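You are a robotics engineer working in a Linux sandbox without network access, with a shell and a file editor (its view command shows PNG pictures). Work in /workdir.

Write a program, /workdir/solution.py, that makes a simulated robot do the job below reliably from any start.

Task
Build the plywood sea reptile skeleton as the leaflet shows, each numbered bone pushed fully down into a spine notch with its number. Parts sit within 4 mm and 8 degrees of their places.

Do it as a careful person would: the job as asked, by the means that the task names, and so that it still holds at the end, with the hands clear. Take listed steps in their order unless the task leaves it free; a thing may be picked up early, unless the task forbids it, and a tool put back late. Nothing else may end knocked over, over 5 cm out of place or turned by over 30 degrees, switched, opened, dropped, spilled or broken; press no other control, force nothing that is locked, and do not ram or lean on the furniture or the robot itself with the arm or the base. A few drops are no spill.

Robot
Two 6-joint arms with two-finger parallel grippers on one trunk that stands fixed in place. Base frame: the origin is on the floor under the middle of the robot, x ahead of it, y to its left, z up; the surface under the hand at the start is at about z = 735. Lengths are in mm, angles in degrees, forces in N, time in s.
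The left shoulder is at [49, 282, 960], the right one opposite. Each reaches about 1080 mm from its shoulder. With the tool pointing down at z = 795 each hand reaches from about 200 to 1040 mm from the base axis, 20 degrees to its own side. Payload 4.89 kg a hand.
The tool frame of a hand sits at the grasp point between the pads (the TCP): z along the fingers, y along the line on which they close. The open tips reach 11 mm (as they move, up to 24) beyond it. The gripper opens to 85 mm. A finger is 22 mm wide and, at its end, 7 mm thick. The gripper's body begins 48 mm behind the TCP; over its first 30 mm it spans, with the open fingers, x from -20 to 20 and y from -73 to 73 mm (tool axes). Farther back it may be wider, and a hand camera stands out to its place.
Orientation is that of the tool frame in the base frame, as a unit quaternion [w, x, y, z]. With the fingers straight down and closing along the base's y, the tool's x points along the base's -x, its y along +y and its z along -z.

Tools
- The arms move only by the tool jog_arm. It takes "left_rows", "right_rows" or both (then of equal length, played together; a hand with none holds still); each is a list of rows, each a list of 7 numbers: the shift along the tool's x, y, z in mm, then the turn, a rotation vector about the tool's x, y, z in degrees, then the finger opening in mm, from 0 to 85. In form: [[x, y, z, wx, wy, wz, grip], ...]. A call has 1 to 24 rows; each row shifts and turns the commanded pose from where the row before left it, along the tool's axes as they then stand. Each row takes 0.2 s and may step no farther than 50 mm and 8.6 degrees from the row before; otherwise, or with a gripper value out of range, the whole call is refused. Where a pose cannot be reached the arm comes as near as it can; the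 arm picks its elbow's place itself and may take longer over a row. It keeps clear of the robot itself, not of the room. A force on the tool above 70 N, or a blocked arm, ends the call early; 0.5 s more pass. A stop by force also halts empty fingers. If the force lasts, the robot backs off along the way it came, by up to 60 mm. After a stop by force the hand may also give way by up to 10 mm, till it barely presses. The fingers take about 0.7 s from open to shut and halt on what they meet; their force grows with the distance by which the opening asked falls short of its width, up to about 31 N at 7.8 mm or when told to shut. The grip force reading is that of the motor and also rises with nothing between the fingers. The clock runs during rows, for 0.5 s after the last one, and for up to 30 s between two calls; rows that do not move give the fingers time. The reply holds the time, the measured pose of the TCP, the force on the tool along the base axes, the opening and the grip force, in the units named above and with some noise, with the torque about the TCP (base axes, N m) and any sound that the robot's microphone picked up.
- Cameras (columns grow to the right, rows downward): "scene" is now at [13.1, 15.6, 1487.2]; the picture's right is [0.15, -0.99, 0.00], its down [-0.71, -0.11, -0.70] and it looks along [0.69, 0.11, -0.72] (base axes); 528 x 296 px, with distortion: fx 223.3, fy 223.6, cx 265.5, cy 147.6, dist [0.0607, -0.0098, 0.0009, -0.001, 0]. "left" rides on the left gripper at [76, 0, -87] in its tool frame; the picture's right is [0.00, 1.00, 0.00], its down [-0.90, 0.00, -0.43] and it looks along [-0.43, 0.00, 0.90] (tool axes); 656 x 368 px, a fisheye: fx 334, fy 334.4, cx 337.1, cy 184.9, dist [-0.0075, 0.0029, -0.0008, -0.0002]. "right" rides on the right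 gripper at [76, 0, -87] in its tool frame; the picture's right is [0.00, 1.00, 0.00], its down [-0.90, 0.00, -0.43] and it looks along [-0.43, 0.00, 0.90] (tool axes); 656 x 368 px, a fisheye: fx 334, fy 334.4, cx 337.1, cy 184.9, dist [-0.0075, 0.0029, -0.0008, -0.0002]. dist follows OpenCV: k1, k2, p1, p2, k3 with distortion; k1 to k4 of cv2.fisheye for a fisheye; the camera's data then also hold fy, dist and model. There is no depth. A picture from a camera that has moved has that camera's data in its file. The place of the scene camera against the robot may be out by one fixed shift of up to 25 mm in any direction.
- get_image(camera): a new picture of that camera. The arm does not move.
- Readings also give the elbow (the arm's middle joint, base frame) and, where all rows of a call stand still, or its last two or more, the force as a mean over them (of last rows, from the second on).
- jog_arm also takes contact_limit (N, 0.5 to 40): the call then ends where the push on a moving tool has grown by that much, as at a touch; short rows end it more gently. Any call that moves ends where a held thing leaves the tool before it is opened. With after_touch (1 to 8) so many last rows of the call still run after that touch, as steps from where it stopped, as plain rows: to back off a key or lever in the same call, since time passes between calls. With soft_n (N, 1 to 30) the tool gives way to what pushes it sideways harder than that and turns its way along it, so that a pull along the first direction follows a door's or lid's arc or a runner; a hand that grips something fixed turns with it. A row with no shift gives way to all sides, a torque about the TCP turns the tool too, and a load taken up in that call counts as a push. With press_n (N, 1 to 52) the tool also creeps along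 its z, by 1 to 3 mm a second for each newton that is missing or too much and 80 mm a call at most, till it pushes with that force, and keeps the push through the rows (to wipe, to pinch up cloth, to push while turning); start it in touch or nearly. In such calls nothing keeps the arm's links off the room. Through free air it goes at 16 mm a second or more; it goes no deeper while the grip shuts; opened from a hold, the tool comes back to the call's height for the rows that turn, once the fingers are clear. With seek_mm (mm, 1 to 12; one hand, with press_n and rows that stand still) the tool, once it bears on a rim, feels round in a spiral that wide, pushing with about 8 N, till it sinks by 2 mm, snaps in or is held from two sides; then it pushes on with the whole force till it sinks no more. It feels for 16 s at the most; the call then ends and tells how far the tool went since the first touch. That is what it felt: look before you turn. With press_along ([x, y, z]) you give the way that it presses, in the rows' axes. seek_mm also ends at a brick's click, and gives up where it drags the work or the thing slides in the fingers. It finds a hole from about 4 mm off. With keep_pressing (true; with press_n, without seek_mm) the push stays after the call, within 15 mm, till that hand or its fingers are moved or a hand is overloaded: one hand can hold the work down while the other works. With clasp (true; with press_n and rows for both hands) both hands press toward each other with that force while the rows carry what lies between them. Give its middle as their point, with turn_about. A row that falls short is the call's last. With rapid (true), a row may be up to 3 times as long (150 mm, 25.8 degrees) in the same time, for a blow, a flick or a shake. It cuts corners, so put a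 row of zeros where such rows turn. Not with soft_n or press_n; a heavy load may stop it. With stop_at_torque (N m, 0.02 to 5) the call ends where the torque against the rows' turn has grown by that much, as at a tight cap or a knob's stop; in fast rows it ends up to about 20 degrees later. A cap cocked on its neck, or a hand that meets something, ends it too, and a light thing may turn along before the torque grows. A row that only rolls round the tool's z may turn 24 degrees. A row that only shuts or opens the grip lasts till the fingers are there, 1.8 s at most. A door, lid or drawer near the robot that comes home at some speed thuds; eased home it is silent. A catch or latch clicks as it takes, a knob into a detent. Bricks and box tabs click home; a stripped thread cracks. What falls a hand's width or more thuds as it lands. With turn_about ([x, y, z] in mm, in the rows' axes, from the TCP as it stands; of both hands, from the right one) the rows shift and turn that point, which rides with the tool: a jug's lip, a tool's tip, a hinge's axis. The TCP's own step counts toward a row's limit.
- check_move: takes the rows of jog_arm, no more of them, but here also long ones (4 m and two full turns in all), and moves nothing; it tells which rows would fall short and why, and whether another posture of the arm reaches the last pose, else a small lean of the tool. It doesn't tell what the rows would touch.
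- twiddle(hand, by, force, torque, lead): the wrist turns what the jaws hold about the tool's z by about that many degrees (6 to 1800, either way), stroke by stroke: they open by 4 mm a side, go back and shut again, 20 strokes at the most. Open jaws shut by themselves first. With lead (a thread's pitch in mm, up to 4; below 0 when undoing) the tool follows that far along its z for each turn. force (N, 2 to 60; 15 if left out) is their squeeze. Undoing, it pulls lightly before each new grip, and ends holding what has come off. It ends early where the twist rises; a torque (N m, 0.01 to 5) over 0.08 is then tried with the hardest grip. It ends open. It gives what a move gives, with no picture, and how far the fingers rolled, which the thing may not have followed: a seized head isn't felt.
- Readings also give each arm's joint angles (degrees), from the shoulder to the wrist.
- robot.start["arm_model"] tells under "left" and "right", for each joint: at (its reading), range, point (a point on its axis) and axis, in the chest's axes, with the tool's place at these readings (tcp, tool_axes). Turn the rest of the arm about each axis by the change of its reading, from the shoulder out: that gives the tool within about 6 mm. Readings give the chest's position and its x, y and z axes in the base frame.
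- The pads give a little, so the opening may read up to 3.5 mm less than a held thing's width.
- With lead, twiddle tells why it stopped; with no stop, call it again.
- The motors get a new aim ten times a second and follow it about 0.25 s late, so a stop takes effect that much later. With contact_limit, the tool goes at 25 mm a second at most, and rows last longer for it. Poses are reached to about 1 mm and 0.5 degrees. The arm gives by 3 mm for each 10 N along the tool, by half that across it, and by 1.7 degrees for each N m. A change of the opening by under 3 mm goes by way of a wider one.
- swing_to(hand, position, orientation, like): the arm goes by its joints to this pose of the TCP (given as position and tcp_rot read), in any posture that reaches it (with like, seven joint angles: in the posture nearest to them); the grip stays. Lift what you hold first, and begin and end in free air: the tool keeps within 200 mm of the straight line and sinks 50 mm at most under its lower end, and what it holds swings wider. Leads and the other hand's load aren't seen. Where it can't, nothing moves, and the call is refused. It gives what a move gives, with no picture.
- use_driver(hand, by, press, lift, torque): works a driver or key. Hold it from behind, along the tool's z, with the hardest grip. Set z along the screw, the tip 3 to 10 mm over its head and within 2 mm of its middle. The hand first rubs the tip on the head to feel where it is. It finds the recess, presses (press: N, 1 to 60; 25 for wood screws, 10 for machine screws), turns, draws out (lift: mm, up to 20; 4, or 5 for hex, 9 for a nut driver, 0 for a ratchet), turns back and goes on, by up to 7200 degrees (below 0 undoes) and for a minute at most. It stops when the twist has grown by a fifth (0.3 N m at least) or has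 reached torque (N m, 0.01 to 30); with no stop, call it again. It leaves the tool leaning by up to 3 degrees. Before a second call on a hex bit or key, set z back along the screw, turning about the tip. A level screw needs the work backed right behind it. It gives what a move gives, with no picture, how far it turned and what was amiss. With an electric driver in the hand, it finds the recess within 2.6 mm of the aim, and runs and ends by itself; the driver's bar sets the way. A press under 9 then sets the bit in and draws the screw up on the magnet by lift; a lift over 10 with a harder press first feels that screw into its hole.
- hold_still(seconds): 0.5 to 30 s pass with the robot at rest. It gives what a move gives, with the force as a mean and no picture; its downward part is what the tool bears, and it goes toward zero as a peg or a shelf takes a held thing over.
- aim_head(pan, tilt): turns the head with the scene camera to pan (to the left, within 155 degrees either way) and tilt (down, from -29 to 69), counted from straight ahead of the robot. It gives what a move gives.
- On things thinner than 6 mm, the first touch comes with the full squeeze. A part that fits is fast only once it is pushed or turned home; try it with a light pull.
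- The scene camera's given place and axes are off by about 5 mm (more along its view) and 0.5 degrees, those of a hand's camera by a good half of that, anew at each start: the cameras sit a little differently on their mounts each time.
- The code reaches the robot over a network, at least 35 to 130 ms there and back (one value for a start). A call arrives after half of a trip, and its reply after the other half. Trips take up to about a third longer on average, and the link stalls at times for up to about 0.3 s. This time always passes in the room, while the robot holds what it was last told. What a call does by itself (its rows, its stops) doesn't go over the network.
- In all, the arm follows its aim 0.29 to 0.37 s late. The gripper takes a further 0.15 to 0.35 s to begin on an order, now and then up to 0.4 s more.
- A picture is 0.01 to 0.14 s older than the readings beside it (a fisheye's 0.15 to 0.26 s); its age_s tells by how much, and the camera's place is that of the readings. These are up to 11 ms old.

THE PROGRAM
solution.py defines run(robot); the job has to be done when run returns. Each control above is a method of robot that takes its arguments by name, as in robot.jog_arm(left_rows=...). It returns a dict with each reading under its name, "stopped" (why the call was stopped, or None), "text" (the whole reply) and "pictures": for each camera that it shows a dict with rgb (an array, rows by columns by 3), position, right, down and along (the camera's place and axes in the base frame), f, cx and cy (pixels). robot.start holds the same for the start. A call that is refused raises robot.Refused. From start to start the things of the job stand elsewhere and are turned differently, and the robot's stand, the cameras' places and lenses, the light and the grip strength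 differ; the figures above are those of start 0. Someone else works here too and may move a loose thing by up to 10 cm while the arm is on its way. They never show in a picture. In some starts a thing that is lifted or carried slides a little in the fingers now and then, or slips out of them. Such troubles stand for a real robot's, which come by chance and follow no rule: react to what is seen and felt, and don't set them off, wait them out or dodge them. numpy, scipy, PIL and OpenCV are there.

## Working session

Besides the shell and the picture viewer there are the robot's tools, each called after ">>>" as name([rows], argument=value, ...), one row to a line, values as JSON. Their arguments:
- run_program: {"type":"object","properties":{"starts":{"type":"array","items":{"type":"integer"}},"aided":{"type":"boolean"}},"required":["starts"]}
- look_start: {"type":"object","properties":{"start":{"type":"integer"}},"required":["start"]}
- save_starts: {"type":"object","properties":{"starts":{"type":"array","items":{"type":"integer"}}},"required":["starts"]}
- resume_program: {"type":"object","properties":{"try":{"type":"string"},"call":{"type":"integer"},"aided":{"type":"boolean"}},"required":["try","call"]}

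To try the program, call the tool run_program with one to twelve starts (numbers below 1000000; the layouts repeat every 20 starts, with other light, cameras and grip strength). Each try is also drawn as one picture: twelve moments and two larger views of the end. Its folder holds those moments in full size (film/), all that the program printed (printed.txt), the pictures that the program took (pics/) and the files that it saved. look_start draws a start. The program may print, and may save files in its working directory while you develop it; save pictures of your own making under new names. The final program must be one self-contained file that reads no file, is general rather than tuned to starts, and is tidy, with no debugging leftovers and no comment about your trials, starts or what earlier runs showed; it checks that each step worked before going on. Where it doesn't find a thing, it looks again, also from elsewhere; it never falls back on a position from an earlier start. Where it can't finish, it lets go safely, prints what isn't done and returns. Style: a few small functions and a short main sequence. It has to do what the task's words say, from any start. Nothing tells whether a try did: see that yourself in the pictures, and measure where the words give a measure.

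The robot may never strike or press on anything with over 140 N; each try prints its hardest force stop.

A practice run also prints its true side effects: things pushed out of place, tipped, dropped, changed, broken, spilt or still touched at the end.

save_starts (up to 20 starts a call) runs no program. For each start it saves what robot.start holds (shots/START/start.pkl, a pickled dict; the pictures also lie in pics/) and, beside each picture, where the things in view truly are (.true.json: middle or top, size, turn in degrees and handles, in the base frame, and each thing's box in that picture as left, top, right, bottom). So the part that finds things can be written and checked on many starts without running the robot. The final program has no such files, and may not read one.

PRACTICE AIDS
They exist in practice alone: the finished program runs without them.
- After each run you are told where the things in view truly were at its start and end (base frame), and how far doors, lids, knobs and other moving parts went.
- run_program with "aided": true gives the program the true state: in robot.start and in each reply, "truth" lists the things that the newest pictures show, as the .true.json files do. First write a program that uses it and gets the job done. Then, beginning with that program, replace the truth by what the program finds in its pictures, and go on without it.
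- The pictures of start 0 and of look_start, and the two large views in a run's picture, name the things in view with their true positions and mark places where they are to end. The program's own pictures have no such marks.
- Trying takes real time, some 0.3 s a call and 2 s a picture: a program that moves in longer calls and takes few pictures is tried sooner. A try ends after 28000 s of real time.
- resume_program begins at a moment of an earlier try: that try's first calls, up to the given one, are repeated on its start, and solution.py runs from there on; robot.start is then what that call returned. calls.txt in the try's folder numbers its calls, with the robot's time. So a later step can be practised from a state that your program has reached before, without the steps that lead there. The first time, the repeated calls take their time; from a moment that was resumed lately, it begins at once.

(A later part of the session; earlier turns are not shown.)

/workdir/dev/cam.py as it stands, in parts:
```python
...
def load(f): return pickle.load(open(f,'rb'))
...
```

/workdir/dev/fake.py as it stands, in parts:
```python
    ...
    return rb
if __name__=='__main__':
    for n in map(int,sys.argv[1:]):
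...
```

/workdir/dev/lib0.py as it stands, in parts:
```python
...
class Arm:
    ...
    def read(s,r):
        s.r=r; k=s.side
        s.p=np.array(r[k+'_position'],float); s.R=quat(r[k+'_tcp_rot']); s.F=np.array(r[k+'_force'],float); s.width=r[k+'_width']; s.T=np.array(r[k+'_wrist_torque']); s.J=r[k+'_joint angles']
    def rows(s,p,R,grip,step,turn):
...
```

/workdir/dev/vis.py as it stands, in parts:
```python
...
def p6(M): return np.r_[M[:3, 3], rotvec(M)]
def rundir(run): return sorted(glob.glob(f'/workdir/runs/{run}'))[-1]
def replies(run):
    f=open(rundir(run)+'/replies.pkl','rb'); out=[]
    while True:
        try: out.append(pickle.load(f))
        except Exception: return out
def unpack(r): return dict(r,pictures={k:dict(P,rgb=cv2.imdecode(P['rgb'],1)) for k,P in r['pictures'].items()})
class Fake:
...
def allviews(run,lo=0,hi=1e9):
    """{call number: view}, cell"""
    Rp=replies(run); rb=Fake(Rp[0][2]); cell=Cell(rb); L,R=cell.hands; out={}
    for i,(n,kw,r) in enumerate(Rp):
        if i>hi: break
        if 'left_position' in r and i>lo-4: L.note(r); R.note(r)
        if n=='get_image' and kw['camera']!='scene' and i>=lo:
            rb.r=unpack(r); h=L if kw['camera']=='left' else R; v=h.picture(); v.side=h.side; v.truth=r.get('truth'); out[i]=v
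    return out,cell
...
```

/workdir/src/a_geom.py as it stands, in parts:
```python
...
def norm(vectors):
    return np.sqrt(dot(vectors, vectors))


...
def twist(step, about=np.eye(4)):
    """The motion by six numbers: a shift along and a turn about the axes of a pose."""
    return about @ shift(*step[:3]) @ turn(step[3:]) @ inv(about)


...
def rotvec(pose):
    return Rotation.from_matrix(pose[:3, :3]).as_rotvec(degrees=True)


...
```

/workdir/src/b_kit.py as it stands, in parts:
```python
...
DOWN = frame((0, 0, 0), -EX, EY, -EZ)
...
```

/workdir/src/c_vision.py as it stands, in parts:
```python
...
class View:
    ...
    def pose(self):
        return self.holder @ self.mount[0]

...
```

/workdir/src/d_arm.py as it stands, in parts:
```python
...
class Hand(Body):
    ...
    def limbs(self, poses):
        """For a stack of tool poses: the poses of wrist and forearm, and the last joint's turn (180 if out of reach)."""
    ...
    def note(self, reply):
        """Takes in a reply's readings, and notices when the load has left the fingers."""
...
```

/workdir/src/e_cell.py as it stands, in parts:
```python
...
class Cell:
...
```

>>> run_program(starts=[3,27,9,34], aided=true)

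```text
start 3: the program ran to its end; ended at 3970 s after 2450 calls; force stops 1, the hardest at 70 N; side effects: none; picture: runs/014_start3/film.png
truly, at the start (base frame, mm): dark plinth middle [618.0, -9.0, 756.0], turned -127.0 degrees; forked stand middle [744.0, 261.0, 795.0], turned -90.0 degrees; forked stand middle [743.0, 346.0, 795.0], turned -90.0 degrees; long spine middle [746.0, -33.0, 788.0], turned -90.0 degrees; neck bone middle [498.0, -341.0, 765.0], turned -90.0 degrees; neck bone middle [493.0, 344.0, 765.0], turned -90.0 degrees; neck bone middle [554.0, 249.0, 765.0], turned -90.0 degrees; flipper pair middle [678.0, 300.0, 778.0], turned -90.0 degrees; flipper pair middle [613.0, 300.0, 778.0], turned -90.0 degrees; smallest rib middle [559.0, -431.0, 775.0], turned -90.0 degrees; smallest rib middle [553.0, 344.0, 775.0], turned -90.0 degrees; small rib middle [623.0, -330.0, 779.0], turned -90.0 degrees; small rib middle [689.0, -425.0, 779.0], turned -90.0 degrees; large rib middle [624.0, -425.0, 784.0], turned -90.0 degrees; large rib middle [748.0, -319.0, 784.0], turned -90.0 degrees; largest rib middle [688.0, -315.0, 788.0], turned -90.0 degrees
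truly, at the end (base frame, mm): dark plinth middle [533.0, -41.0, 756.0], turned -89.0 degrees; forked stand middle [677.0, 26.0, 746.0], turned -12.0 degrees; forked stand middle [651.0, -8.0, 750.0], turned -84.0 degrees; long spine middle [726.0, -45.0, 756.0], turned -110.0 degrees; neck bone middle [766.0, 40.0, 752.0], turned 80.0 degrees; neck bone middle [802.0, 69.0, 741.0], turned 42.0 degrees; neck bone middle [798.0, 97.0, 758.0], turned -28.0 degrees; flipper pair middle [748.0, -189.0, 751.0], turned -6.0 degrees; flipper pair middle [757.0, 110.0, 746.0], turned 37.0 degrees; smallest rib middle [692.0, -117.0, 752.0], turned 167.0 degrees; smallest rib middle [764.0, -6.0, 753.0], turned -67.0 degrees; small rib middle [698.0, -107.0, 750.0], turned 180.0 degrees; small rib middle [747.0, -28.0, 751.0], turned 120.0 degrees; large rib middle [734.0, -31.0, 747.0], turned 121.0 degrees; large rib middle [703.0, -104.0, 746.0], turned 125.0 degrees; largest rib middle [699.0, -44.0, 778.0], turned 150.0 degrees
Trouble: the left hand finds no clear way
Trouble: the spine is nowhere to be seen
Trouble: the left hand got no grip on the stand
Trouble: the left hand got no grip on the stand
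Trouble: the left hand got no grip on the stand
Trouble: the left hand got no grip on the stand
Trouble: the stand is not where it was
Trouble: the right hand got no grip on the stand
Trouble: the right hand got no grip on the stand
Trouble: the right hand got no grip on the stand
Trouble: the left hand finds no clear way
Trouble: the right hand got no grip on the stand
Trouble: the left hand got no grip on the stand
Trouble: the left hand got no grip on the stand
Trouble: the right hand got no grip on the stand
Trouble: the right hand got no grip on the stand
Trouble: the right hand got no grip on the stand
Not in place: stand, stand, spine, rib 5, rib 5, rib 6, rib 3, rib 3, rib 4, rib 4, flipper pair, flipper pair, tail bone, tail bone, neck bone, neck bone, neck bone, skull

start 27: the program ran to its end; ended at 1725 s after 1114 calls; force stops 0; side effects: none; picture: runs/014_start27/film.png
truly, at the start (base frame, mm): dark plinth middle [438.0, -74.0, 753.0], turned 71.0 degrees; forked stand middle [781.0, 226.0, 795.0], turned -89.0 degrees; forked stand middle [780.0, 311.0, 795.0], turned -89.0 degrees; long spine middle [785.0, -68.0, 788.0], turned -89.0 degrees; neck bone middle [539.0, -377.0, 765.0], turned -89.0 degrees; neck bone middle [530.0, 308.0, 765.0], turned -89.0 degrees; neck bone middle [591.0, 214.0, 765.0], turned -89.0 degrees; flipper pair middle [716.0, 266.0, 778.0], turned -89.0 degrees; flipper pair middle [651.0, 265.0, 778.0], turned -89.0 degrees; smallest rib middle [601.0, -466.0, 775.0], turned -89.0 degrees; smallest rib middle [590.0, 309.0, 775.0], turned -89.0 degrees; small rib middle [664.0, -365.0, 779.0], turned -89.0 degrees; small rib middle [731.0, -459.0, 779.0], turned -89.0 degrees; large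 rib middle [666.0, -460.0, 784.0], turned -89.0 degrees; large rib middle [789.0, -353.0, 784.0], turned -89.0 degrees; largest rib middle [729.0, -349.0, 788.0], turned -89.0 degrees
truly, at the end (base frame, mm): dark plinth middle [573.0, -76.0, 756.0], turned 91.0 degrees; forked stand middle [573.0, -23.0, 808.0], turned -179.0 degrees; forked stand middle [574.0, -131.0, 808.0], turned -179.0 degrees; long spine middle [573.0, -73.0, 892.0], turned -90.0 degrees; neck bone middle [539.0, -377.0, 765.0], turned -89.0 degrees; neck bone middle [530.0, 308.0, 765.0], turned -89.0 degrees; neck bone middle [591.0, 214.0, 765.0], turned -89.0 degrees; flipper pair middle [574.0, -168.0, 858.0], turned -180.0 degrees; flipper pair middle [573.0, 12.0, 873.0], turned -180.0 degrees; smallest rib middle [574.0, -144.0, 864.0], turned 0.0 degrees; smallest rib middle [573.0, -12.0, 872.0], turned -180.0 degrees; small rib middle [574.0, -122.0, 862.0], turned 0.0 degrees; small rib middle [573.0, -34.0, 867.0], turned 0.0 degrees; large rib middle [574.0, -100.0, 860.0], turned 0.0 degrees; large rib middle [712.0, -251.0, 746.0], turned -179.0 degrees; largest rib middle [573.0, -78.0, 858.0], turned 0.0 degrees
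Trouble: the rib 5 slipped out of the right hand
Trouble: the right hand did not arrive: None
Trouble: the right hand got no grip on the rib 5
Trouble: the rib 4 slipped out of the right hand
Trouble: the spine is not where it was
Trouble: no hand can get at the stand
Trouble: no hand can get at the stand
Trouble: no hand can get at the stand
Trouble: no hand can get at the stand
Trouble: no hand can get at the stand
Trouble: no hand can get at the stand
Trouble: no hand can get at the stand
Trouble: no hand can get at the stand
Not in place: stand, spine, rib 5, rib 5, rib 6, rib 3, rib 3, rib 4, rib 4, flipper pair, flipper pair, tail bone, tail bone, neck bone, neck bone, neck bone, skull

start 9: the program ran to its end; ended at 2299 s after 1514 calls; force stops 0; side effects: none; picture: runs/014_start9/film.png
truly, at the start (base frame, mm): dark plinth middle [455.0, -13.0, 756.0], turned 68.0 degrees; forked stand middle [715.0, 421.0, 795.0], turned -88.0 degrees; forked stand middle [712.0, 506.0, 795.0], turned -88.0 degrees; long spine middle [726.0, 127.0, 788.0], turned -88.0 degrees; neck bone middle [487.0, -187.0, 765.0], turned -88.0 degrees; neck bone middle [462.0, 497.0, 765.0], turned -88.0 degrees; neck bone middle [526.0, 404.0, 765.0], turned -88.0 degrees; flipper pair middle [649.0, 459.0, 778.0], turned -88.0 degrees; flipper pair middle [584.0, 456.0, 778.0], turned -88.0 degrees; smallest rib middle [551.0, -275.0, 775.0], turned -88.0 degrees; smallest rib middle [522.0, 499.0, 775.0], turned -88.0 degrees; small rib middle [612.0, -173.0, 779.0], turned -88.0 degrees; small rib middle [680.0, -265.0, 779.0], turned -88.0 degrees; large rib middle [615.0, -268.0, 784.0], turned -88.0 degrees; large rib middle [736.0, -158.0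, 784.0], turned -88.0 degrees; largest rib middle [676.0, -156.0, 788.0], turned -88.0 degrees
truly, at the end (base frame, mm): dark plinth middle [514.0, 113.0, 756.0], turned 92.0 degrees; forked stand middle [512.0, 168.0, 808.0], turned -178.0 degrees; forked stand middle [516.0, 58.0, 808.0], turned -178.0 degrees; long spine middle [514.0, 119.0, 888.0], turned -88.0 degrees; neck bone middle [510.0, 229.0, 885.0], turned 2.0 degrees; neck bone middle [507.0, 277.0, 906.0], turned -178.0 degrees; flipper pair middle [517.0, 23.0, 859.0], turned -178.0 degrees; flipper pair middle [510.0, 203.0, 865.0], turned -178.0 degrees; smallest rib middle [516.0, 47.0, 864.0], turned 2.0 degrees; smallest rib middle [511.0, 179.0, 865.0], turned -178.0 degrees; small rib middle [516.0, 69.0, 861.0], turned 2.0 degrees; small rib middle [512.0, 157.0, 862.0], turned 3.0 degrees; large rib middle [513.0, 135.0, 858.0], turned 3.0 degrees; large rib middle [515.0, 91.0, 858.0], turned 2.0 degrees; largest rib middle [514.0, 113.0, 854.0], turned 2.0 degrees; tail bone middle [519.0, -31.0, 870.0], turned 3.0 degrees
Trouble: the left hand did not arrive: None
Trouble: the left hand did not arrive: None
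Trouble: no hand can get at the neck bone
Trouble: no hand can get at the neck bone
Trouble: no hand can get at the neck bone
Trouble: no hand can get at the neck bone
Trouble: the left hand did not arrive: None
Trouble: the left hand did not arrive: None
Trouble: the left hand did not arrive: None
Trouble: the left hand did not arrive: None
Trouble: no hand can get at the neck bone
Trouble: no hand can get at the neck bone
Trouble: no hand can get at the neck bone
Trouble: no hand can get at the neck bone
Trouble: the left hand did not arrive: None
Trouble: the left hand did not arrive: None
Trouble: the left hand did not arrive: None
Trouble: the left hand did not arrive: None
Not in place: neck bone, skull

start 34: the program ran to its end; ended at 13543 s after 8963 calls; force stops 0; side effects: none; picture: runs/014_start34/film.png
truly, at the start (base frame, mm): dark plinth middle [604.0, 236.0, 756.0], turned -156.0 degrees; forked stand middle [749.0, 402.0, 795.0], turned -89.0 degrees; forked stand middle [748.0, 487.0, 795.0], turned -89.0 degrees; long spine middle [752.0, 108.0, 788.0], turned -89.0 degrees; neck bone middle [506.0, -201.0, 765.0], turned -89.0 degrees; neck bone middle [498.0, 484.0, 765.0], turned -89.0 degrees; neck bone middle [559.0, 390.0, 765.0], turned -89.0 degrees; flipper pair middle [683.0, 441.0, 778.0], turned -89.0 degrees; flipper pair middle [618.0, 440.0, 778.0], turned -89.0 degrees; smallest rib middle [567.0, -290.0, 775.0], turned -89.0 degrees; smallest rib middle [558.0, 485.0, 775.0], turned -89.0 degrees; small rib middle [631.0, -190.0, 779.0], turned -89.0 degrees; small rib middle [697.0, -284.0, 779.0], turned -89.0 degrees; large rib middle [632.0, -285.0, 784.0], turned -89.0 degrees; large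 rib middle [756.0, -178.0, 784.0], turned -89.0 degrees; largest rib middle [696.0, -174.0, 788.0], turned -89.0 degrees
truly, at the end (base frame, mm): dark plinth middle [573.0, 105.0, 756.0], turned -89.0 degrees; forked stand middle [613.0, 161.0, 776.0], turned 1.0 degrees; forked stand middle [618.0, 51.0, 765.0], turned 41.0 degrees; long spine middle [669.0, 109.0, 816.0], turned -87.0 degrees; neck bone middle [663.0, 218.0, 800.0], turned 2.0 degrees; neck bone middle [663.0, 243.0, 808.0], turned -178.0 degrees; neck bone middle [664.0, 268.0, 815.0], turned -178.0 degrees; flipper pair middle [670.0, 10.0, 799.0], turned -178.0 degrees; flipper pair middle [662.0, 190.0, 785.0], turned -178.0 degrees; smallest rib middle [670.0, 35.0, 801.0], turned 2.0 degrees; smallest rib middle [663.0, 166.0, 786.0], turned 179.0 degrees; small rib middle [668.0, 56.0, 795.0], turned -1.0 degrees; small rib middle [664.0, 143.0, 786.0], turned 3.0 degrees; large rib middle [665.0, 122.0, 790.0], turned 2.0 degrees; large rib middle [666.0, 78.0, 790.0], turned 3.0 degrees; largest rib middle [666.0, 108.0, 793.0], turned 1.0 degrees
Trouble: the left hand did not arrive: None
Trouble: the left hand did not arrive: None
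Trouble: the left hand did not arrive: None
Trouble: the left hand did not arrive: None
Trouble: the spine is nowhere to be seen
Trouble: the rib 5 is nowhere to be seen
Trouble: the rib 3 is nowhere to be seen
Trouble: the rib 3 is nowhere to be seen
Trouble: the tail bone is nowhere to be seen
Trouble: the tail bone is nowhere to be seen
Trouble: the neck bone is nowhere to be seen
Trouble: the neck bone is nowhere to be seen
Trouble: the skull is nowhere to be seen
Trouble: no hand can get at the plinth
Trouble: no hand can get at the plinth
Trouble: no hand can get at the plinth
Trouble: no hand can get at the plinth
Trouble: no hand can get at the plinth
Trouble: no hand can get at the plinth
Trouble: no hand can get at the plinth
Trouble: no hand can get at the plinth
Not in place: plinth, stand, stand, spine, rib 5, rib 5, rib 6, rib 3, rib 3, rib 4, rib 4, flipper pair, flipper pair, tail bone, tail bone, neck bone, neck bone, neck bone, skull
```

```bash
cd /workdir
wc -l runs/014*/log.txt; ls -la runs/014_start34 runs/014_start9; grep -n -E "PLAN|TROUBLE|LOCATE|INSPECT|STOP" runs/014_start9/log.txt | cut -c1-150 | head -60
```

```text
   470 runs/014_start27/log.txt
   893 runs/014_start3/log.txt
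  2382 runs/014_start34/log.txt
   916 runs/014_start9/log.txt
  4661 total
runs/014_start34:
total 289292
drwxr-xr-x  4 agent agent      4096 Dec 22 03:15 .
drwxr-xr-x 36 agent agent      4096 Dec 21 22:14 ..
-rw-r--r--  1 agent agent    211458 Jan  1  1970 calls.txt
drwxr-xr-x  2 agent agent      4096 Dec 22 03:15 film
-rw-r--r--  1 agent agent   1477473 Jan  1  1970 film.png
-rw-r--r--  1 agent agent    203453 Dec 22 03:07 log.txt
drwxr-xr-x  2 agent agent    229376 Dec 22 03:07 pics
-rw-r--r--  1 agent agent      1054 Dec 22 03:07 printed.txt
-rw-r--r--  1 agent agent 293832186 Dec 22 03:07 replies.pkl
-rw-r--r--  1 agent agent     69095 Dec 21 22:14 solution.py
-rw-r--r--  1 agent agent    171843 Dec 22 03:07 states.pkl

runs/014_start9:
total 45300
drwxr-xr-x  4 agent agent     4096 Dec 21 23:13 .
drwxr-xr-x 36 agent agent     4096 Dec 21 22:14 ..
-rw-r--r--  1 agent agent    33100 Jan  1  1970 calls.txt
drwxr-xr-x  2 agent agent     4096 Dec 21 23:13 film
-rw-r--r--  1 agent agent  1455374 Jan  1  1970 film.png
-rw-r--r--  1 agent agent    93595 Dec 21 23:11 log.txt
drwxr-xr-x  2 agent agent    32768 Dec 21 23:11 pics
-rw-r--r--  1 agent agent      807 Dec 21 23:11 printed.txt
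-rw-r--r--  1 agent agent 44508960 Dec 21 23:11 replies.pkl
-rw-r--r--  1 agent agent    69095 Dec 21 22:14 solution.py
-rw-r--r--  1 agent agent   151490 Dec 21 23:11 states.pkl
18:[ 80   108] PLAN plinth #0 try 1 at [454.76 -12.62 743.67   0.31   0.14  68.33]
32:[109   172] PLAN stand #1 try 1 at [715.31 421.32 743.5    0.03   0.1   92.08]
49:[141   208] PLAN stand #2 try 1 at [712.22 506.26 743.43   0.03   0.1   92.08]
66:[173   242] PLAN spine #3 try 1 at [726.2  121.52 743.73   0.03   0.1   92.08]
87:[213   282] PLAN rib 5 #4 try 1 at [ 736.44 -158.26  795.94    0.03    0.1    92.08]
108:[254   330] PLAN rib 5 #5 try 1 at [ 615.33 -267.72  796.2     0.03    0.1    92.08]
129:[294   374] PLAN rib 6 #6 try 1 at [ 676.31 -155.43  805.02    0.03    0.1    92.08]
150:[334   415] PLAN rib 3 #7 try 1 at [ 550.53 -275.1   778.3     0.03    0.1    92.08]
171:[374   458] PLAN rib 3 #8 try 1 at [522.4  499.39 777.71   0.03   0.1   92.08]
192:[415   505] PLAN rib 4 #9 try 1 at [ 611.87 -172.79  787.13    0.03    0.1    92.08]
213:[456   550] PLAN rib 4 #10 try 1 at [ 680.27 -265.37  787.11    0.03    0.1    92.08]
234:[496   591] PLAN flipper pair #11 try 1 at [584.   456.61 783.66   0.03   0.1   92.08]
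255:[537   639] PLAN flipper pair #12 try 1 at [648.96 458.97 783.56   0.03   0.1   92.08]
262:[550   659] TROUBLE in travel : the left hand did not arrive: None
264:[551   661] INSPECT
278:[568   682] LOCATE flipper pair near [652.77  74.92 804.25]
287:[598   720] PLAN flipper pair #12 try 2 at [652.3   75.13 784.18  -0.03   0.05  25.26]
308:[638   790] PLAN tail bone #13 try 1 at [ 490.36 -272.29  756.38    0.03    0.1    92.08]
329:[679   834] PLAN tail bone #14 try 1 at [465.49 412.25 755.86   0.03   0.1   92.08]
350:[721   884] PLAN neck bone #15 try 1 at [ 487.27 -187.35  759.32    0.03    0.1    92.08]
371:[764   934] PLAN neck bone #16 try 1 at [525.82 404.44 758.78   0.03   0.1   92.08]
392:[806   985] PLAN neck bone #17 try 1 at [462.41 497.2  758.79   0.03   0.1   92.08]
399:[819  1005] TROUBLE in travel : the left hand did not arrive: None
401:[820  1006] INSPECT
420:[837  1026] LOCATE neck bone near [615.38 269.05 895.36]
429:[867  1068] PLAN neck bone #17 try 2 at [579.06 251.92 762.59 134.57  42.39 -79.91]
430:[867  1068] TROUBLE in plan_move : no hand can get at the neck bone
431:[867  1068] INSPECT
450:[882  1115] PLAN neck bone #17 try 3 at [579.06 251.92 762.59 134.57  42.39 -79.91]
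451:[882  1115] TROUBLE in plan_move : no hand can get at the neck bone
452:[882  1115] INSPECT
471:[897  1162] PLAN neck bone #17 try 4 at [579.06 251.92 762.59 134.57  42.39 -79.91]
472:[897  1162] TROUBLE in plan_move : no hand can get at the neck bone
473:[897  1162] INSPECT
492:[912  1209] PLAN neck bone #17 try 5 at [579.06 251.92 762.59 134.57  42.39 -79.91]
493:[912  1209] TROUBLE in plan_move : no hand can get at the neck bone
494:[912  1209] INSPECT
513:[927  1256] PLAN skull #18 try 1 at [ 713.57 -372.99  734.78   -0.65    2.91  158.15]
527:[957  1298] PLAN skull #18 try 2 at [ 666.66  -10.92  744.11    1.84   -0.32 -178.36]
534:[974  1328] TROUBLE in travel : the left hand did not arrive: None
536:[975  1330] INSPECT
555:[992  1351] LOCATE skull near [626.03 324.36 786.5 ]
564:[1022  1394] PLAN skull #18 try 3 at [625.58 311.99 743.97  -1.07   0.12  89.84]
571:[1037  1432] TROUBLE in travel : the left hand did not arrive: None
573:[1038  1434] INSPECT
592:[1056  1459] LOCATE skull near [627.44 323.89 798.71]
601:[1086  1502] PLAN skull #18 try 4 at [627.94 313.52 743.93  -0.36   0.49  92.86]
608:[1101  1543] TROUBLE in travel : the left hand did not arrive: None
610:[1102  1544] INSPECT
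629:[1119  1566] LOCATE skull near [626.92 322.94 798.26]
638:[1149  1608] PLAN skull #18 try 5 at [627.03 312.96 743.86  -0.49   0.52  91.89]
645:[1164  1647] TROUBLE in travel : the left hand did not arrive: None
647:[1165  1649] INSPECT
666:[1183  1674] LOCATE skull near [625.96 322.28 795.41]
675:[1213  1717] PLAN neck bone #17 try 6 at [579.06 251.92 762.59 134.57  42.39 -79.91]
676:[1213  1717] TROUBLE in plan_move : no hand can get at the neck bone
677:[1213  1717] INSPECT
696:[1228  1764] PLAN neck bone #17 try 7 at [579.06 251.92 762.59 134.57  42.39 -79.91]
697:[1228  1764] TROUBLE in plan_move : no hand can get at the neck bone
698:[1228  1764] INSPECT
```

```bash
cd /workdir; sed -n 1,110p runs/014_start9/log.txt | cut -c1-175
```

```text
[  6     6]    fit tray v2 0.62 d[5.51 3.86 5.09 0.   0.01 0.77]  (1.5s)
[ 43    57]    fit tray v12 0.73 d[ 2.85  2.8  -5.16  0.03  0.04 -0.2 ] mount [ 3.02  0.55  6.78 -0.01 -0.03  0.18] (5.3s)
[ 80   108]    fit tray v12 0.73 d[ 0.11  0.25 -0.19 -0.07  0.04  0.01] mount [ 0.32  2.14 -4.57 -0.04 -0.07 -0.  ] (5.4s)
[ 80   108]   cloud 22612 from 26 views about [571.2  121.52 755.73] (14.1s)
[ 80   108]    fit plinth? v26 0.74 d[-1.04  0.01 -0.65 -1.8   0.19  0.46]  (0.8s)
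[ 80   108]    fit plinth? v26 0.74 d[-0.61  0.57 -0.1   1.21 -0.61  0.25]  (0.7s)
[ 80   108]    fit plinth? v26 0.74 d[ 0.81 -0.72 -0.91 -0.36  0.13  1.44]  (0.7s)
[ 80   108]    fit plinth? v26 0.74 d[ 0.9   1.53 -0.52 -1.61 -0.39 -0.5 ]  (0.8s)
[ 80   108]    fit plinth? v26 0.74 d[-0.84 -1.17  1.28 -0.03 -0.08  0.57]  (0.7s)
[ 80   108]    fit plinth? v26 0.74 d[ 0.74 -1.28 -1.37 -2.94 -1.38  0.33]  (0.8s)
[ 80   108]    fit skull? v26 0.74 d[-1.08 -0.82 -0.31 -2.54  3.15  1.1 ]  (0.4s)
[ 80   108]    fit skull? v26 0.76 d[ 0.38  0.37  0.51  1.14 -0.97  2.26]  (0.4s)
[ 80   108]    fit skull? v26 0.75 d[ 2.39 -1.77 -3.01 -7.82 -8.11 -1.47]  (0.4s)
[ 80   108]    fit skull? v26 0.75 d[ 2.39 -2.17 -2.84 -5.06 -4.95  4.4 ]  (0.4s)
[ 80   108]    fit skull? v26 0.75 d[ 1.59  0.57 -0.68  0.27 -5.69 -2.03]  (0.4s)
[ 80   108]    fit skull? v26 0.74 d[ 0.8   0.76 -3.5  -3.48 -5.24 -3.52]  (0.3s)
[ 80   108] surveyed tray [726.2  121.52 743.73  -0.05   0.08   2.08] leaflet [88.04  3.38 -3.52  0.04 -0.08  3.22] plinth False [454.76 -12.62 743.67   0.31   0.14  68.33] sk
[ 80   108] PLAN plinth #0 try 1 at [454.76 -12.62 743.67   0.31   0.14  68.33]
[ 80   108]   plan left grip [-55.     0.    38.5  127.28 127.28   0.  ] span 18.0 lean 0 out [ 0.  0. 16.] to tray [-212.    0.    0.    0.    0.   90.] (0.2s)
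[ 85   146]    fit plinth v1 0.71 d[ 0.25 -0.67 -0.48  0.82  0.08 -0.11]  (0.2s)
[ 89   151]     creep True to 0.0: off [-0.59  0.08  0.79] F [-0.3, -0.4, -0.7] (0.0s)
[ 93   155]    fit plinth v1 0.74 d[ 0.43  0.4   0.01 -1.04 -0.06  0.08] slid [ 0.43  0.4   0.01 -1.04 -0.06  0.08] (0.2s)
[ 93   155]   picked width 18.7 (0.7s)
[ 93   155]   put on tray at [726.2  121.52 743.73  -0.05   0.08   2.08]
[ 96   159]    fit plinth v1 0.71 d[-0.03  0.05  0.    0.06  0.06  0.04] slid [ 0.4   0.45  0.01 -0.98 -0.    0.12] (0.2s)
[ 98   161]     creep True to 4.0: off [0.45 0.6  4.66] F [0.4, 0.5, -4.3] (0.0s)
[101   164]     creep False to -1.5: off [ 0.15  0.1  -0.74] F [0.4, -0.7, -3.4] (0.0s)
[104   167]     creep False to -1.5: off [-0.05 -0.1  -0.64] F [-0.1, -0.4, -1.7] (0.0s)
[104   167]   lower True off [-0.03  0.17 -0.54 -0.01 -0.11  0.12] watchers 1 (0.2s)
[109   172]    fit plinth v1 0.77 d[-0.4   0.26 -0.68  0.85 -0.02  0.22] offseat [-0.4   0.26 -0.68  0.85 -0.02  0.22] (0.2s)
[109   172]   put done (0.9s)
[109   172] PLAN stand #1 try 1 at [715.31 421.32 743.5    0.03   0.1   92.08]
[109   172]   plan left grip [  0.     0.   101.   127.28 127.28   0.  ] span 22.0 lean 0 out [ 0.  0. 28.] to plinth [ 55.   0.  13.  -0.  -0. -90.] (0.6s)
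[113   178]    fit stand v1 0.76 d[ 0.01 -0.53 -0.24 -0.05  0.2   0.15]  (0.1s)
[117   182]     creep True to 0.0: off [ 0.22 -0.48 -1.16] F [0.7, 0.7, -0.8] (0.0s)
[121   186]    fit stand v1 0.73 d[ 0.42  0.38  0.35  0.25 -0.13  0.05] slid [ 0.42  0.38  0.35  0.25 -0.13  0.05] (0.1s)
[121   186]   picked width 22.3 (0.5s)
[121   186]   put on plinth at [514.1  113.41 743.35   0.71   0.77  92.3 ]
[127   196]    fit plinth v2 0.68 d[-0.05  0.08 -0.38 -0.91 -0.09 -0.13] offseat [-0.44  0.34 -1.06 -0.06 -0.11  0.09] (0.2s)
[127   196]    fit stand v2 0.75 d[ 0.01  0.38  0.32  0.   -0.02 -0.77] slid [ 0.43  0.76  0.67  0.25 -0.14 -0.73] (0.1s)
[129   199]     creep True to 14.0: off [ 0.57 -1.36 14.88] F [0.4, 0.6, -0.2] (0.0s)
[132   202]     creep True to 0.5: off [-0.43 -0.16  0.88] F [0.5, 1.6, 0.4] (0.0s)
[135   203]    fit plinth v2 0.68 d[-0.07  0.61  0.39  0.08  0.15 -0.13] offseat [-0.52  0.95 -0.67  0.02  0.04 -0.05] (0.2s)
[135   203]    fit stand v2 0.65 d[-0.02  0.41  0.15  0.27  0.03 -0.02] slid [ 0.42  1.17  0.81  0.52 -0.11 -0.75] (0.1s)
[135   203]   lower True off [-0.01  0.39  0.79  0.35 -0.04 -0.09] watchers 2 (0.8s)
[141   208]    fit plinth v2 0.71 d[ 0.14 -0.03 -0.07  0.   -0.    0.08] offseat [-0.37  0.93 -0.74  0.03  0.04  0.04] (0.2s)
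[141   208]    fit stand v2 0.73 d[-0.    0.11  0.57  0.3   0.11 -0.16] offseat [-0.    0.11  0.57  0.3   0.11 -0.16] (0.1s)
[141   208]   put done (1.5s)
[141   208] PLAN stand #2 try 1 at [712.22 506.26 743.43   0.03   0.1   92.08]
[141   208]   plan left grip [  0.     0.   101.   127.28 127.28   0.  ] span 22.0 lean 0 out [ 0.  0. 28.] to plinth [-55.   0.  13.  -0.  -0. -90.] (0.3s)
[145   213]    fit stand v1 0.77 d[-0.28 -0.54 -0.12 -0.03  0.21  0.27]  (0.1s)
[149   218]     creep True to 0.0: off [ 0.84  0.25 -0.31] F [0.3, -1.1, 0.4] (0.0s)
[153   221]    fit stand v1 0.76 d[-0.14  0.12  0.17  0.08  0.18 -0.14] slid [-0.14  0.12  0.17  0.08  0.18 -0.14] (0.1s)
[153   221]   picked width 22.1 (0.3s)
[153   221]   put on plinth at [513.43 113.41 743.3    0.02   0.15  92.12]
[159   230]    fit plinth v2 0.77 d[ 0.22 -0.22  0.08 -0.07  0.16 -0.11] offseat [-0.16  0.71 -0.66 -0.04  0.2  -0.07] (0.2s)
[159   230]    fit stand v2 0.76 d[ 0.02  0.48  0.61 -0.11  0.01 -0.55] slid [-0.12  0.6   0.78 -0.03  0.19 -0.69] (0.1s)
[161   233]     creep True to 14.0: off [ 1.12  0.46 14.08] F [-0.2, -0.5, -1.0] (0.0s)
[164   236]     creep True to 0.5: off [0.52 0.16 0.98] F [-0.7, -2.4, 1.3] (0.0s)
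[167   236]    fit plinth v2 0.75 d[-0.01  0.03  0.12  0.03 -0.04  0.08] offseat [-0.17  0.74 -0.54 -0.01  0.16  0.  ] (0.3s)
[167   236]    fit stand v2 0.66 d[-0.15  0.34 -0.04  0.29  0.08 -0.38] slid [-0.27  0.94  0.74  0.26  0.27 -1.07] (0.1s)
[167   236]   lower True off [ 0.38 -0.09  0.64  0.03  0.01 -0.12] watchers 2 (0.8s)
[173   242]    fit plinth v2 0.72 d[-0.05  0.04  0.1  -0.04  0.04 -0.1 ] offseat [-0.22  0.79 -0.44 -0.05  0.21 -0.09] (0.3s)
[173   242]    fit stand v2 0.73 d[ 0.61  0.11  0.19  0.44  0.11 -0.09] offseat [ 0.61  0.11  0.19  0.44  0.11 -0.09] (0.1s)
[173   242]   put done (1.7s)
[173   242] PLAN spine #3 try 1 at [726.2  121.52 743.73   0.03   0.1   92.08]
[173   242]   plan left grip [ 11.   0.  38. 180.   0.   0.] span 4.0 lean 0 out [ 0.  0. 28.] to plinth [  0.   0. 101.   0.   0.   0.] (1.4s)
[177   249]    fit spine v1 0.72 d[-0.04 -0.01  0.18  0.08 -0.02 -0.03]  (0.1s)
[181   253]     creep True to 0.0: off [1.98 0.12 0.1 ] F [0.1, -0.1, -0.1] (0.0s)
[185   257]    fit spine v1 0.80 d[-1.04  0.15 -0.87  0.66 -0.02 -0.04] slid [-1.04  0.15 -0.87  0.66 -0.02 -0.04] (0.1s)
[185   257]   picked width 4.0 (0.4s)
[185   257]   put on plinth at [513.56 113.57 743.6   -0.17   0.22  91.99]
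[191   264]    fit plinth v2 0.72 d[ 0.19 -0.9  -1.24 -0.2  -0.06  0.2 ] offseat [-0.04 -0.11 -1.68 -0.25  0.15  0.11] (0.3s)
[191   264]    fit spine v2 0.73 d[ 1.12  0.    1.08  0.04  0.08 -0.06] slid [ 0.08  0.14  0.21  0.7   0.06 -0.1 ] (0.2s)
[193   267]     creep True to 17.0: off [ 0.61  0.31 17.48] F [-0.3, 0.2, -0.4] (0.0s)
[196   270]     creep True to 9.0: off [0.71 0.31 9.08] F [0.1, -0.1, 0.3] (0.0s)
[199   271]    fit plinth v2 0.72 d[ 0.03 -0.02 -0.13  0.07 -0.3   0.15] offseat [-0.   -0.13 -1.81 -0.18 -0.15  0.26] (0.3s)
[199   271]    fit spine v2 0.71 d[ 0.19 -0.25 -0.41 -0.5  -0.16 -0.02] slid [ 0.26 -0.1  -0.2   0.2  -0.1  -0.12] (0.2s)
[201   273]     creep True to 8.0: off [-0.06 -0.24  8.37] F [-0.6, 0.0, 0.9] (0.0s)
[204   276]     creep True to 0.5: off [-0.16 -0.34  1.47] F [-0.1, -0.4, -0.8] (0.0s)
[207   277]    fit plinth v2 0.72 d[ 0.07 -0.02  0.01 -0.11 -0.13  0.09] offseat [ 0.06 -0.15 -1.79 -0.28 -0.28  0.34] (0.3s)
[207   277]    fit spine v2 0.70 d[-0.18  0.29  0.26  0.51  0.18  0.01] slid [ 0.08  0.19  0.06  0.71  0.08 -0.11] (0.2s)
[207   277]   lower True off [-0.28  0.52  1.81  0.9   0.23 -0.31] watchers 2 (1.6s)
[213   282]    fit plinth v2 0.71 d[-0.43  0.3   0.31  0.3  -0.09  0.07] offseat [-0.36  0.15 -1.49  0.02 -0.37  0.41] (0.3s)
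[213   282]    fit spine v2 0.72 d[ 0.67  0.92  0.68  0.69  0.52 -0.06] offseat [ 0.67  0.92  0.68  0.69  0.52 -0.06] (0.3s)
[213   282]   put done (2.5s)
[213   282] PLAN rib 5 #4 try 1 at [ 736.44 -158.26  795.94    0.03    0.1    92.08]
[213   282]   plan right grip [  0.     0.    38.5  127.28 127.28   0.  ] span 14.0 lean 0 out [ 0.  0. 28.] to spine [-22.   0.  26.   0.   0.  90.] (0.7s)
[217   290]    fit rib 5 v1 0.77 d[-0.01  0.26  0.38 -0.24  0.01 -0.16]  (0.1s)
[221   295]     creep True to 0.0: off [-0.07  0.85 -0.32] F [0.2, 0.2, 0.9] (0.0s)
[225   298]    fit rib 5 v1 0.82 d[ 0.04 -0.37  0.2   0.71  0.78  0.05] slid [ 0.04 -0.37  0.2   0.71  0.78  0.05] (0.1s)
[225   298]   picked width 14.4 (0.5s)
[225   298]   put on spine at [513.46 113.5  844.23   0.45   0.79  92.43]
[232   313]    fit spine v2 0.73 d[-0.73 -0.56 -0.05 -1.26 -0.21 -0.07] offseat [-0.06  0.36  0.63 -0.57  0.31 -0.13] (0.3s)
[232   313]    fit rib 5 v2 0.75 d[ 0.09  0.15  0.42 -0.09  0.06 -0.01] slid [ 0.13 -0.22  0.61  0.62  0.85  0.04] (0.2s)
[234   316]     creep True to 26.0: off [-0.35  0.17 25.47] F [-0.1, -0.8, 0.3] (0.0s)
[237   318]     creep True to 12.0: off [-0.25  0.37 12.17] F [-0.1, -1.1, -0.7] (0.0s)
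[240   319]    fit spine v2 0.74 d[ 0.18 -0.13 -0.03 -0.56 -0.16  0.04] offseat [ 0.12  0.23  0.61 -1.13  0.15 -0.09] (0.3s)
[240   319]    fit rib 5 v2 0.79 d[-0.02 -0.12 -0.19  0.05 -0.05  0.01] slid [ 0.11 -0.34  0.42  0.67  0.8   0.05] (0.2s)
[242   322]     creep True to 11.0: off [ 0.39 -0.45 10.98] F [0.1, -0.3, 0.0] (0.0s)
[245   324]     creep True to 0.5: off [ 0.09 -0.35  0.68] F [0.4, -0.5, -0.2] (0.0s)
[248   325]    fit spine v2 0.75 d[-0.57 -0.3  -0.03  0.13  0.05  0.01] offseat [-0.45 -0.07  0.59 -1.    0.2  -0.08] (0.2s)
[248   325]    fit rib 5 v2 0.77 d[-0.01  0.13  0.21 -0.08 -0.09 -0.  ] slid [ 0.1  -0.21  0.63  0.59  0.71  0.05] (0.2s)
[248   325]   lower True off [ 0.14 -0.22  0.79 -0.21 -0.06 -0.15] watchers 2 (1.4s)
[254   330]    fit spine v2 0.74 d[ 0.35  0.19  0.1  -0.09 -0.02 -0.03] offseat [-0.1   0.12  0.68 -1.08  0.18 -0.1 ] (0.2s)
[254   330]    fit rib 5 v2 0.75 d[ 0.07 -0.14 -0.2   0.15 -0.7  -0.2 ] offseat [ 0.07 -0.14 -0.2   0.15 -0.7  -0.2 ] (0.2s)
[254   330]   put done (2.3s)
[254   330] PLAN rib 5 #5 try 1 at [ 615.33 -267.72  796.2     0.03    0.1    92.08]
[254   330]   plan right grip [  0.     0.    38.5  127.28 127.28   0.  ] span 14.0 lean 0 out [ 0.  0. 28.] to spine [22.   0.  26.2  0.   0.  90. ] (0.5s)
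[258   336]    fit rib 5 v1 0.73 d[-0.05 -0.12 -0.15 -0.04 -0.28  0.05]  (0.2s)
```

```bash
cd /workdir/dev; cat > t27.py <<'E'
from vis import *
def show(run,lo,hi):
    R=[]; f=open(rundir(run)+'/replies.pkl','rb')
    for i in range(hi+1):
        n,kw,r=pickle.load(f)
        if i==0: cell=Cell(Fake(r)); last=r
        if 'left_position' in r:
            for h in cell.hands:
                rows=kw.get(h.side+'_rows'); before=h.pose; h.note(r)
                if rows and i>=lo:
                    goal=before
                    for q in rows: goal=goal@twist(np.array(q[:6]))
                    print(i,h.side,len(rows),'goal',p6(goal)[:3],rotvec(goal@DOWN.T),'got',p6(h.pose)[:3],rotvec(h.pose@DOWN.T),'roll',h.limbs(goal[None])[2],'J',r[h.side+'_joint angles'],r['stopped'] or '',f"t={r['time']}")
                    if norm(goal[:3,3]-h.pose[:3,3])>6: print('    ',r['text'][:400].replace('\n',' | '))
if __name__=='__main__': show(sys.argv[1],int(sys.argv[2]),int(sys.argv[3]))
E
../py t27.py 014_start9 546 551; ../py t27.py 014_start9 816 819; ../py t27.py 014_start9 971 974; sed -n 255,290p ../runs/014_start9/log.txt | cut -c1-170
```

```text
546 left 1 goal [649.5 458.3 823.2] [-0.23  0.34  1.95] got [649.5 458.3 823.3] [-0.23  0.23  1.95] roll [14.94] J [-16.9, 27.2, 0.0, 106.7, 133.7, 89.9, -14.8]  t=653.0
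547 left 3 goal [649.5 458.3 851.3] [-0.23  0.23  1.95] got [650.1 458.5 851.4] [-0.23  0.34  1.95] roll [14.96] J [-16.9, 24.6, 0.0, 105.5, 129.8, 89.9, -14.8]  t=654.3
550 left 18 goal [653.04 -56.57 850.44] [  0.28  -0.78 -87.96] got [652.   74.9 850.2] [  0.12  -0.36 -64.84] roll [59.31] J [18.9, 35.0, 0.0, 88.5, 123.8, 89.9, -45.8]  t=659.4
     time: 659.4 | left_position: [652.0, 74.9, 850.2] | left_tcp_rot: [0.003, 0.536, 0.844, 0.001] | left_force: [0.3, -0.3, -0.1] | left_wrist_torque: [0.02, 0.0, 0.01] | left_width: 14.3 | left_gripper_force: 35.9 | left_joint angles: [18.9, 35.0, 0.0, 88.5, 123.8, 89.9, -45.8] | left_elbow: [290.3, 333.1, 1308.9] | left hand out of reach, approached as far as the arm can: row 14 (row 14: the arm would meet the other
551 left 1 goal [652.   74.9 850.2] [  0.12  -0.36 -64.84] got [652.1  75.  850.2] [  0.12  -0.36 -64.68] roll [45.87] J [18.9, 35.0, 0.0, 88.5, 123.8, 89.9, -45.8]  t=661.0
816 left 3 goal [463.  497.7 825.3] [-0.34  0.34  1.95] got [461.8 496.8 825.1] [-0.34  0.34  1.95] roll [28.12] J [-30.0, 7.3, 0.0, 135.9, 142.6, 89.9, -28.0]  t=999.3
819 left 22 goal [627.43 252.94 823.39] [  0.18  -0.52 -88.59] got [614.9 268.9 927.5] [  0.37  -0.12 -81.72] roll [85.36] J [1.8, 16.5, 0.0, 104.0, 120.8, 90.1, -79.9]  t=1004.8
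     time: 1004.8 | left_position: [614.9, 268.9, 927.5] | left_tcp_rot: [0.001, 0.654, 0.756, 0.003] | left_force: [-0.2, 0.7, 0.2] | left_wrist_torque: [-0.03, 0.01, 0.0] | left_width: 15.0 | left_gripper_force: 35.8 | left_joint angles: [1.8, 16.5, 0.0, 104.0, 120.8, 90.1, -79.9] | left_elbow: [178.8, 410.8, 1369.1] | left hand out of reach, approached as far as the arm can: row 17 (row 17: the arm would meet the oth
971 left 20 goal [626.12 312.21 801.68] [ -0.98  -2.7  -88.09] got [625.7 313.  803. ] [ -0.89  -3.04 -88.04] roll [91.8] J [-3.8, 27.3, 0.0, 111.7, 140.1, 87.5, -91.9]  t=1321.2
972 right 16 goal [ 351.39  256.17 1082.66] [  7.5  -42.55  19.05] got [ 353.7  213.6 1081.7] [  6.81 -40.07  17.86] roll [36.57] J [63.1, 18.8, 0.0, 93.5, 143.8, 116.9, 36.7]  t=1325.2
     time: 1325.2 | left_position: [625.6, 313.3, 803.0] | left_tcp_rot: [0.024, 0.695, 0.719, -0.007] | left_force: [0.6, 0.4, -0.3] | left_wrist_torque: [0.01, 0.0, -0.02] | left_width: 12.7 | left_gripper_force: 36.0 | left_joint angles: [-3.9, 27.2, 0.0, 111.7, 140.1, 87.5, -91.9] | left_elbow: [255.3, 426.7, 1338.8] | right_position: [353.7, 213.6, 1081.7] | right_tcp_rot: [0.341, -0.152, 0.926, 0.058] | right_force: [
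973 right 1 goal [ 353.7  213.6 1081.7] [  6.81 -40.07  17.86] got [ 354.   213.5 1081.7] [  6.81 -40.07  17.86] roll [36.77] J [63.1, 18.8, 0.0, 93.5, 144.0, 116.9, 36.7]  t=1326.9
974 left 13 goal [505.79 312.28 977.77] [ -1.13  -2.63 -88.03] got [625.8 313.1 806.3] [ -0.89  -3.04 -88.04] roll [92.81] J [-3.8, 26.8, 0.0, 111.6, 139.6, 87.5, -91.9]  t=1327.9
     time: 1327.9 | left_position: [625.8, 313.1, 806.3] | left_tcp_rot: [0.024, 0.695, 0.719, -0.007] | left_force: [-0.3, 0.1, -0.4] | left_wrist_torque: [0.02, -0.01, 0.0] | left_width: 12.7 | left_gripper_force: 36.1 | left_joint angles: [-3.8, 26.8, 0.0, 111.6, 139.6, 87.5, -91.9] | left_elbow: [254.6, 425.8, 1337.3] | left hand out of reach, approached as far as the arm can: row 1 (row 1: the arm would meet the ot
[537   639] PLAN flipper pair #12 try 1 at [648.96 458.97 783.56   0.03   0.1   92.08]
[537   639]   plan left grip [  0.     0.    38.5  127.28 127.28   0.  ] span 14.0 lean 0 out [ 0.  0. 28.] to spine [-90.   0.  22.  -0.  -0. -90.] (0.6s)
[541   648]    fit flipper pair v1 0.72 d[-0.31 -0.2  -0.21  0.29  0.07 -0.16]  (0.1s)
[545   652]     creep True to 0.0: off [ 0.08 -0.44  1.35] F [-0.2, -0.2, -0.2] (0.0s)
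[549   655]    fit flipper pair v1 0.79 d[ 0.25 -0.34 -0.01 -0.08 -0.08  0.12] slid [ 0.25 -0.34 -0.01 -0.08 -0.08  0.12] (0.1s)
[549   655]   picked width 14.3 (0.4s)
[549   655]   put on spine at [514.   112.83 843.92  -0.85  -0.52  92.28]
[550   659] TROUBLE in travel : the left hand did not arrive: None
[550   659] SET DOWN flipper pair
[551   661] INSPECT
[568   682]    fit plinth v5 0.72 d[ 0.01  0.36  0.59  0.35  0.39 -0.31] offseat [-0.37  0.51 -0.9   0.37  0.01  0.1 ] (0.4s)
[568   682]    fit stand v5 0.69 d[-0.77  0.08  0.29 -0.03 -0.28 -0.44] offseat [-0.77  0.19  0.86  0.28 -0.17 -0.61] (0.2s)
[568   682]    fit stand v5 0.66 d[-1.01 -0.24  0.82 -0.41 -0.39 -0.83] offseat [-0.39 -0.13  1.01  0.02 -0.28 -0.93] (0.2s)
[568   682]    fit spine v5 0.61 d[-0.31  0.27 -0.38 -0.16 -0.67  0.47] offseat [-0.34  0.67  0.   -1.12 -0.11  0.28] (0.4s)
[568   682]    fit rib 5 v5 0.70 d[-0.12  0.07 -0.    0.37  0.14 -0.19] offseat [-0.05 -0.07 -0.2   0.52 -0.56 -0.39] (0.3s)
[568   682]    fit rib 5 v5 0.70 d[-0.37  0.45  0.14  0.19 -0.67 -0.06] offseat [ 0.07 -0.17 -0.1   0.27 -0.58  0.22] (0.2s)
[568   682]    fit rib 6 v5 0.75 d[-0.31  0.14  0.1   0.35  0.26 -0.35] offseat [ 0.07  0.05  0.04  0.56 -0.73 -0.07] (0.3s)
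[568   682]    fit rib 3 v5 0.72 d[-0.41  0.06 -0.8   0.51  0.6  -0.42] offseat [ 0.1  -0.08 -0.36  0.57 -0.54 -0.46] (0.3s)
[568   682]    fit rib 3 v5 0.70 d[ 0.01 -0.33 -1.07 -0.36  0.06 -0.5 ] offseat [-0.12 -0.2   0.01 -0.55  0.79 -0.34] (0.3s)
[568   682]    fit rib 4 v5 0.71 d[-0.08  0.17 -0.14  0.47  0.53 -0.41] offseat [ 0.05  0.12 -0.33  0.61 -0.57 -0.44] (0.2s)
[568   682]    fit rib 4 v5 0.70 d[ 0.13  0.41  0.67  0.75  0.16 -0.63] offseat [ 0.19  0.14  0.02  0.77 -0.41  0.22] (0.2s)
[568   682]    fit flipper pair v5 0.76 d[-0.06 -0.31 -0.54 -0.36 -0.2  -0.26] offseat [-0.35 -0.05 -0.11 -0.18  0.81  0.1 ] (0.3s)
[568   682]   inspected; placed 12 (3.9s)
[568   682] LOCATE flipper pair near [652.77  74.92 804.25]
[598   720]   cloud 64617 from 10 views about [652.77  74.92 846.7 ] (22.5s)
[598   720]    fit flipper pair? v10 0.82 d[ 0.12  0.26  0.73  3.01 -0.17  1.6 ]  (0.5s)
[598   720]    fit flipper pair? v10 0.82 d[-0.15 -1.03 -0.64  2.68  0.7   1.61]  (0.5s)
[598   720]    fit flipper pair? v10 0.82 d[-0.1  -0.96 -0.16 -2.94  1.15 -2.22]  (0.5s)
[598   720]    fit flipper pair? v10 0.82 d[-0.3  -0.84 -1.7   1.17  1.77 -1.17]  (0.5s)
[598   720]    fit flipper pair? v10 0.82 d[ 0.45 -0.17  1.25 -2.34 -2.03 -0.84]  (0.5s)
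[598   720]    fit flipper pair? v10 0.82 d[-0.34 -0.78  2.28 -2.9   0.96 -0.74]  (0.5s)
[598   720]   located [652.3   75.13 784.18  -0.03   0.05  25.26] (28.4s)
[598   720] PLAN flipper pair #12 try 2 at [652.3   75.13 784.18  -0.03   0.05  25.26]
[598   720]   plan left grip [  0.     0.    38.5  127.28 127.28   0.  ] span 14.0 lean 0 out [ 0.  0. 28.] to spine [-90.   0.  22.  -0.  -0. -90.] (0.5s)
[602   755]    fit flipper pair v1 0.90 d[ 0.31 -0.28 -0.48  0.05  0.1   0.06]  (0.1s)
[606   760]     creep True to 0.0: off [ 0.8  -0.83 -1.2 ] F [0.1, -0.2, -0.1] (0.0s)
```

```bash
cd /workdir/dev; cat > t28.py <<'E'
from vis import *
import re,collections
C=collections.Counter()
for run in ('014_start3','014_start9','014_start27','014_start34'):
    f=open(rundir(run)+'/replies.pkl','rb'); i=-1; out=[]
    while True:
        try: n,kw,r=pickle.load(f)
        except Exception: break
        i+=1
        if 'left_position' in r:
            extra=[l for l in r['text'].split('\n') if not re.match(r'(time|left_\w+|right_\w+|left_joint angles|right_joint angles|chest \w+|head pan, tilt|left_elbow):',l)]
            for l in extra: 
                k=re.sub(r'[-\d.]+','#',l)[:230]
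                if k not in C: print(run,i,l[:330])
                C[k]+=1
            out.append((i,n,kw,{k:v for k,v in r.items() if k not in('pictures','truth')},extra))
    pickle.dump(out,open(f'/tmp/{run}_moves.pkl','wb'))
for k,v in C.most_common(): print(v,k)
E
../py t28.py
```

```text
014_start3 1 left joints allow a turn about the tool's z of: [180.0, -170.0]
014_start3 2 left_mean force: [-0.02, -0.09, 0.18]
014_start3 2 right_mean force: [0.02, 0.12, 0.08]
014_start3 4 right joints allow a turn about the tool's z of: [170.0, -180.0]
014_start3 102 stopped in row 1 (right hand): the force on the tool changed by as much as was asked; the commanded pose now lies on the row's line, as far along as the tool got
014_start3 161 stopped in row 1 (left hand): the force on the tool changed by as much as was asked; the commanded pose now lies on the row's line, as far along as the tool got
014_start3 1270 right hand out of reach, approached as far as the arm can: row 15 (row 15: the arm would meet the other arm; short by 8.0 mm and 1.0 degrees)
014_start3 1298 left hand out of reach, approached as far as the arm can: row 17 (row 17: the arm would meet the other arm; short by 17.0 mm and 0.0 degrees)
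014_start3 1921 stops so far: 1, the hardest at 70 N
014_start3 1921 stopped in row 2 (right hand): the force on the tool passed its limit at 70 N (the readings are from after the stop); the commanded pose is now the measured one
014_start9 820 heard: thud
014_start27 230 stopped in row 12 (right hand): the held thing left the tool; the commanded pose is now the measured one
4382 left_mean force: [#, #, #]
4382 right_mean force: [#, #, #]
3143 left joints allow a turn about the tool's z of: [#, #]
2660 right joints allow a turn about the tool's z of: [#, #]
380 stops so far: #, the hardest at # N
44 right hand out of reach, approached as far as the arm can: row # (row #: the arm would meet the other arm; short by # mm and # degrees)
37 left hand out of reach, approached as far as the arm can: row # (row #: the arm would meet the other arm; short by # mm and # degrees)
15 stopped in row # (left hand): the force on the tool changed by as much as was asked; the commanded pose now lies on the row's line, as far along as the tool got
13 stopped in row # (right hand): the force on the tool changed by as much as was asked; the commanded pose now lies on the row's line, as far along as the tool got
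3 stopped in row # (right hand): the held thing left the tool; the commanded pose is now the measured one
2 heard: thud
1 stopped in row # (right hand): the force on the tool passed its limit at # N (the readings are from after the stop); the commanded pose is now the measured one
```

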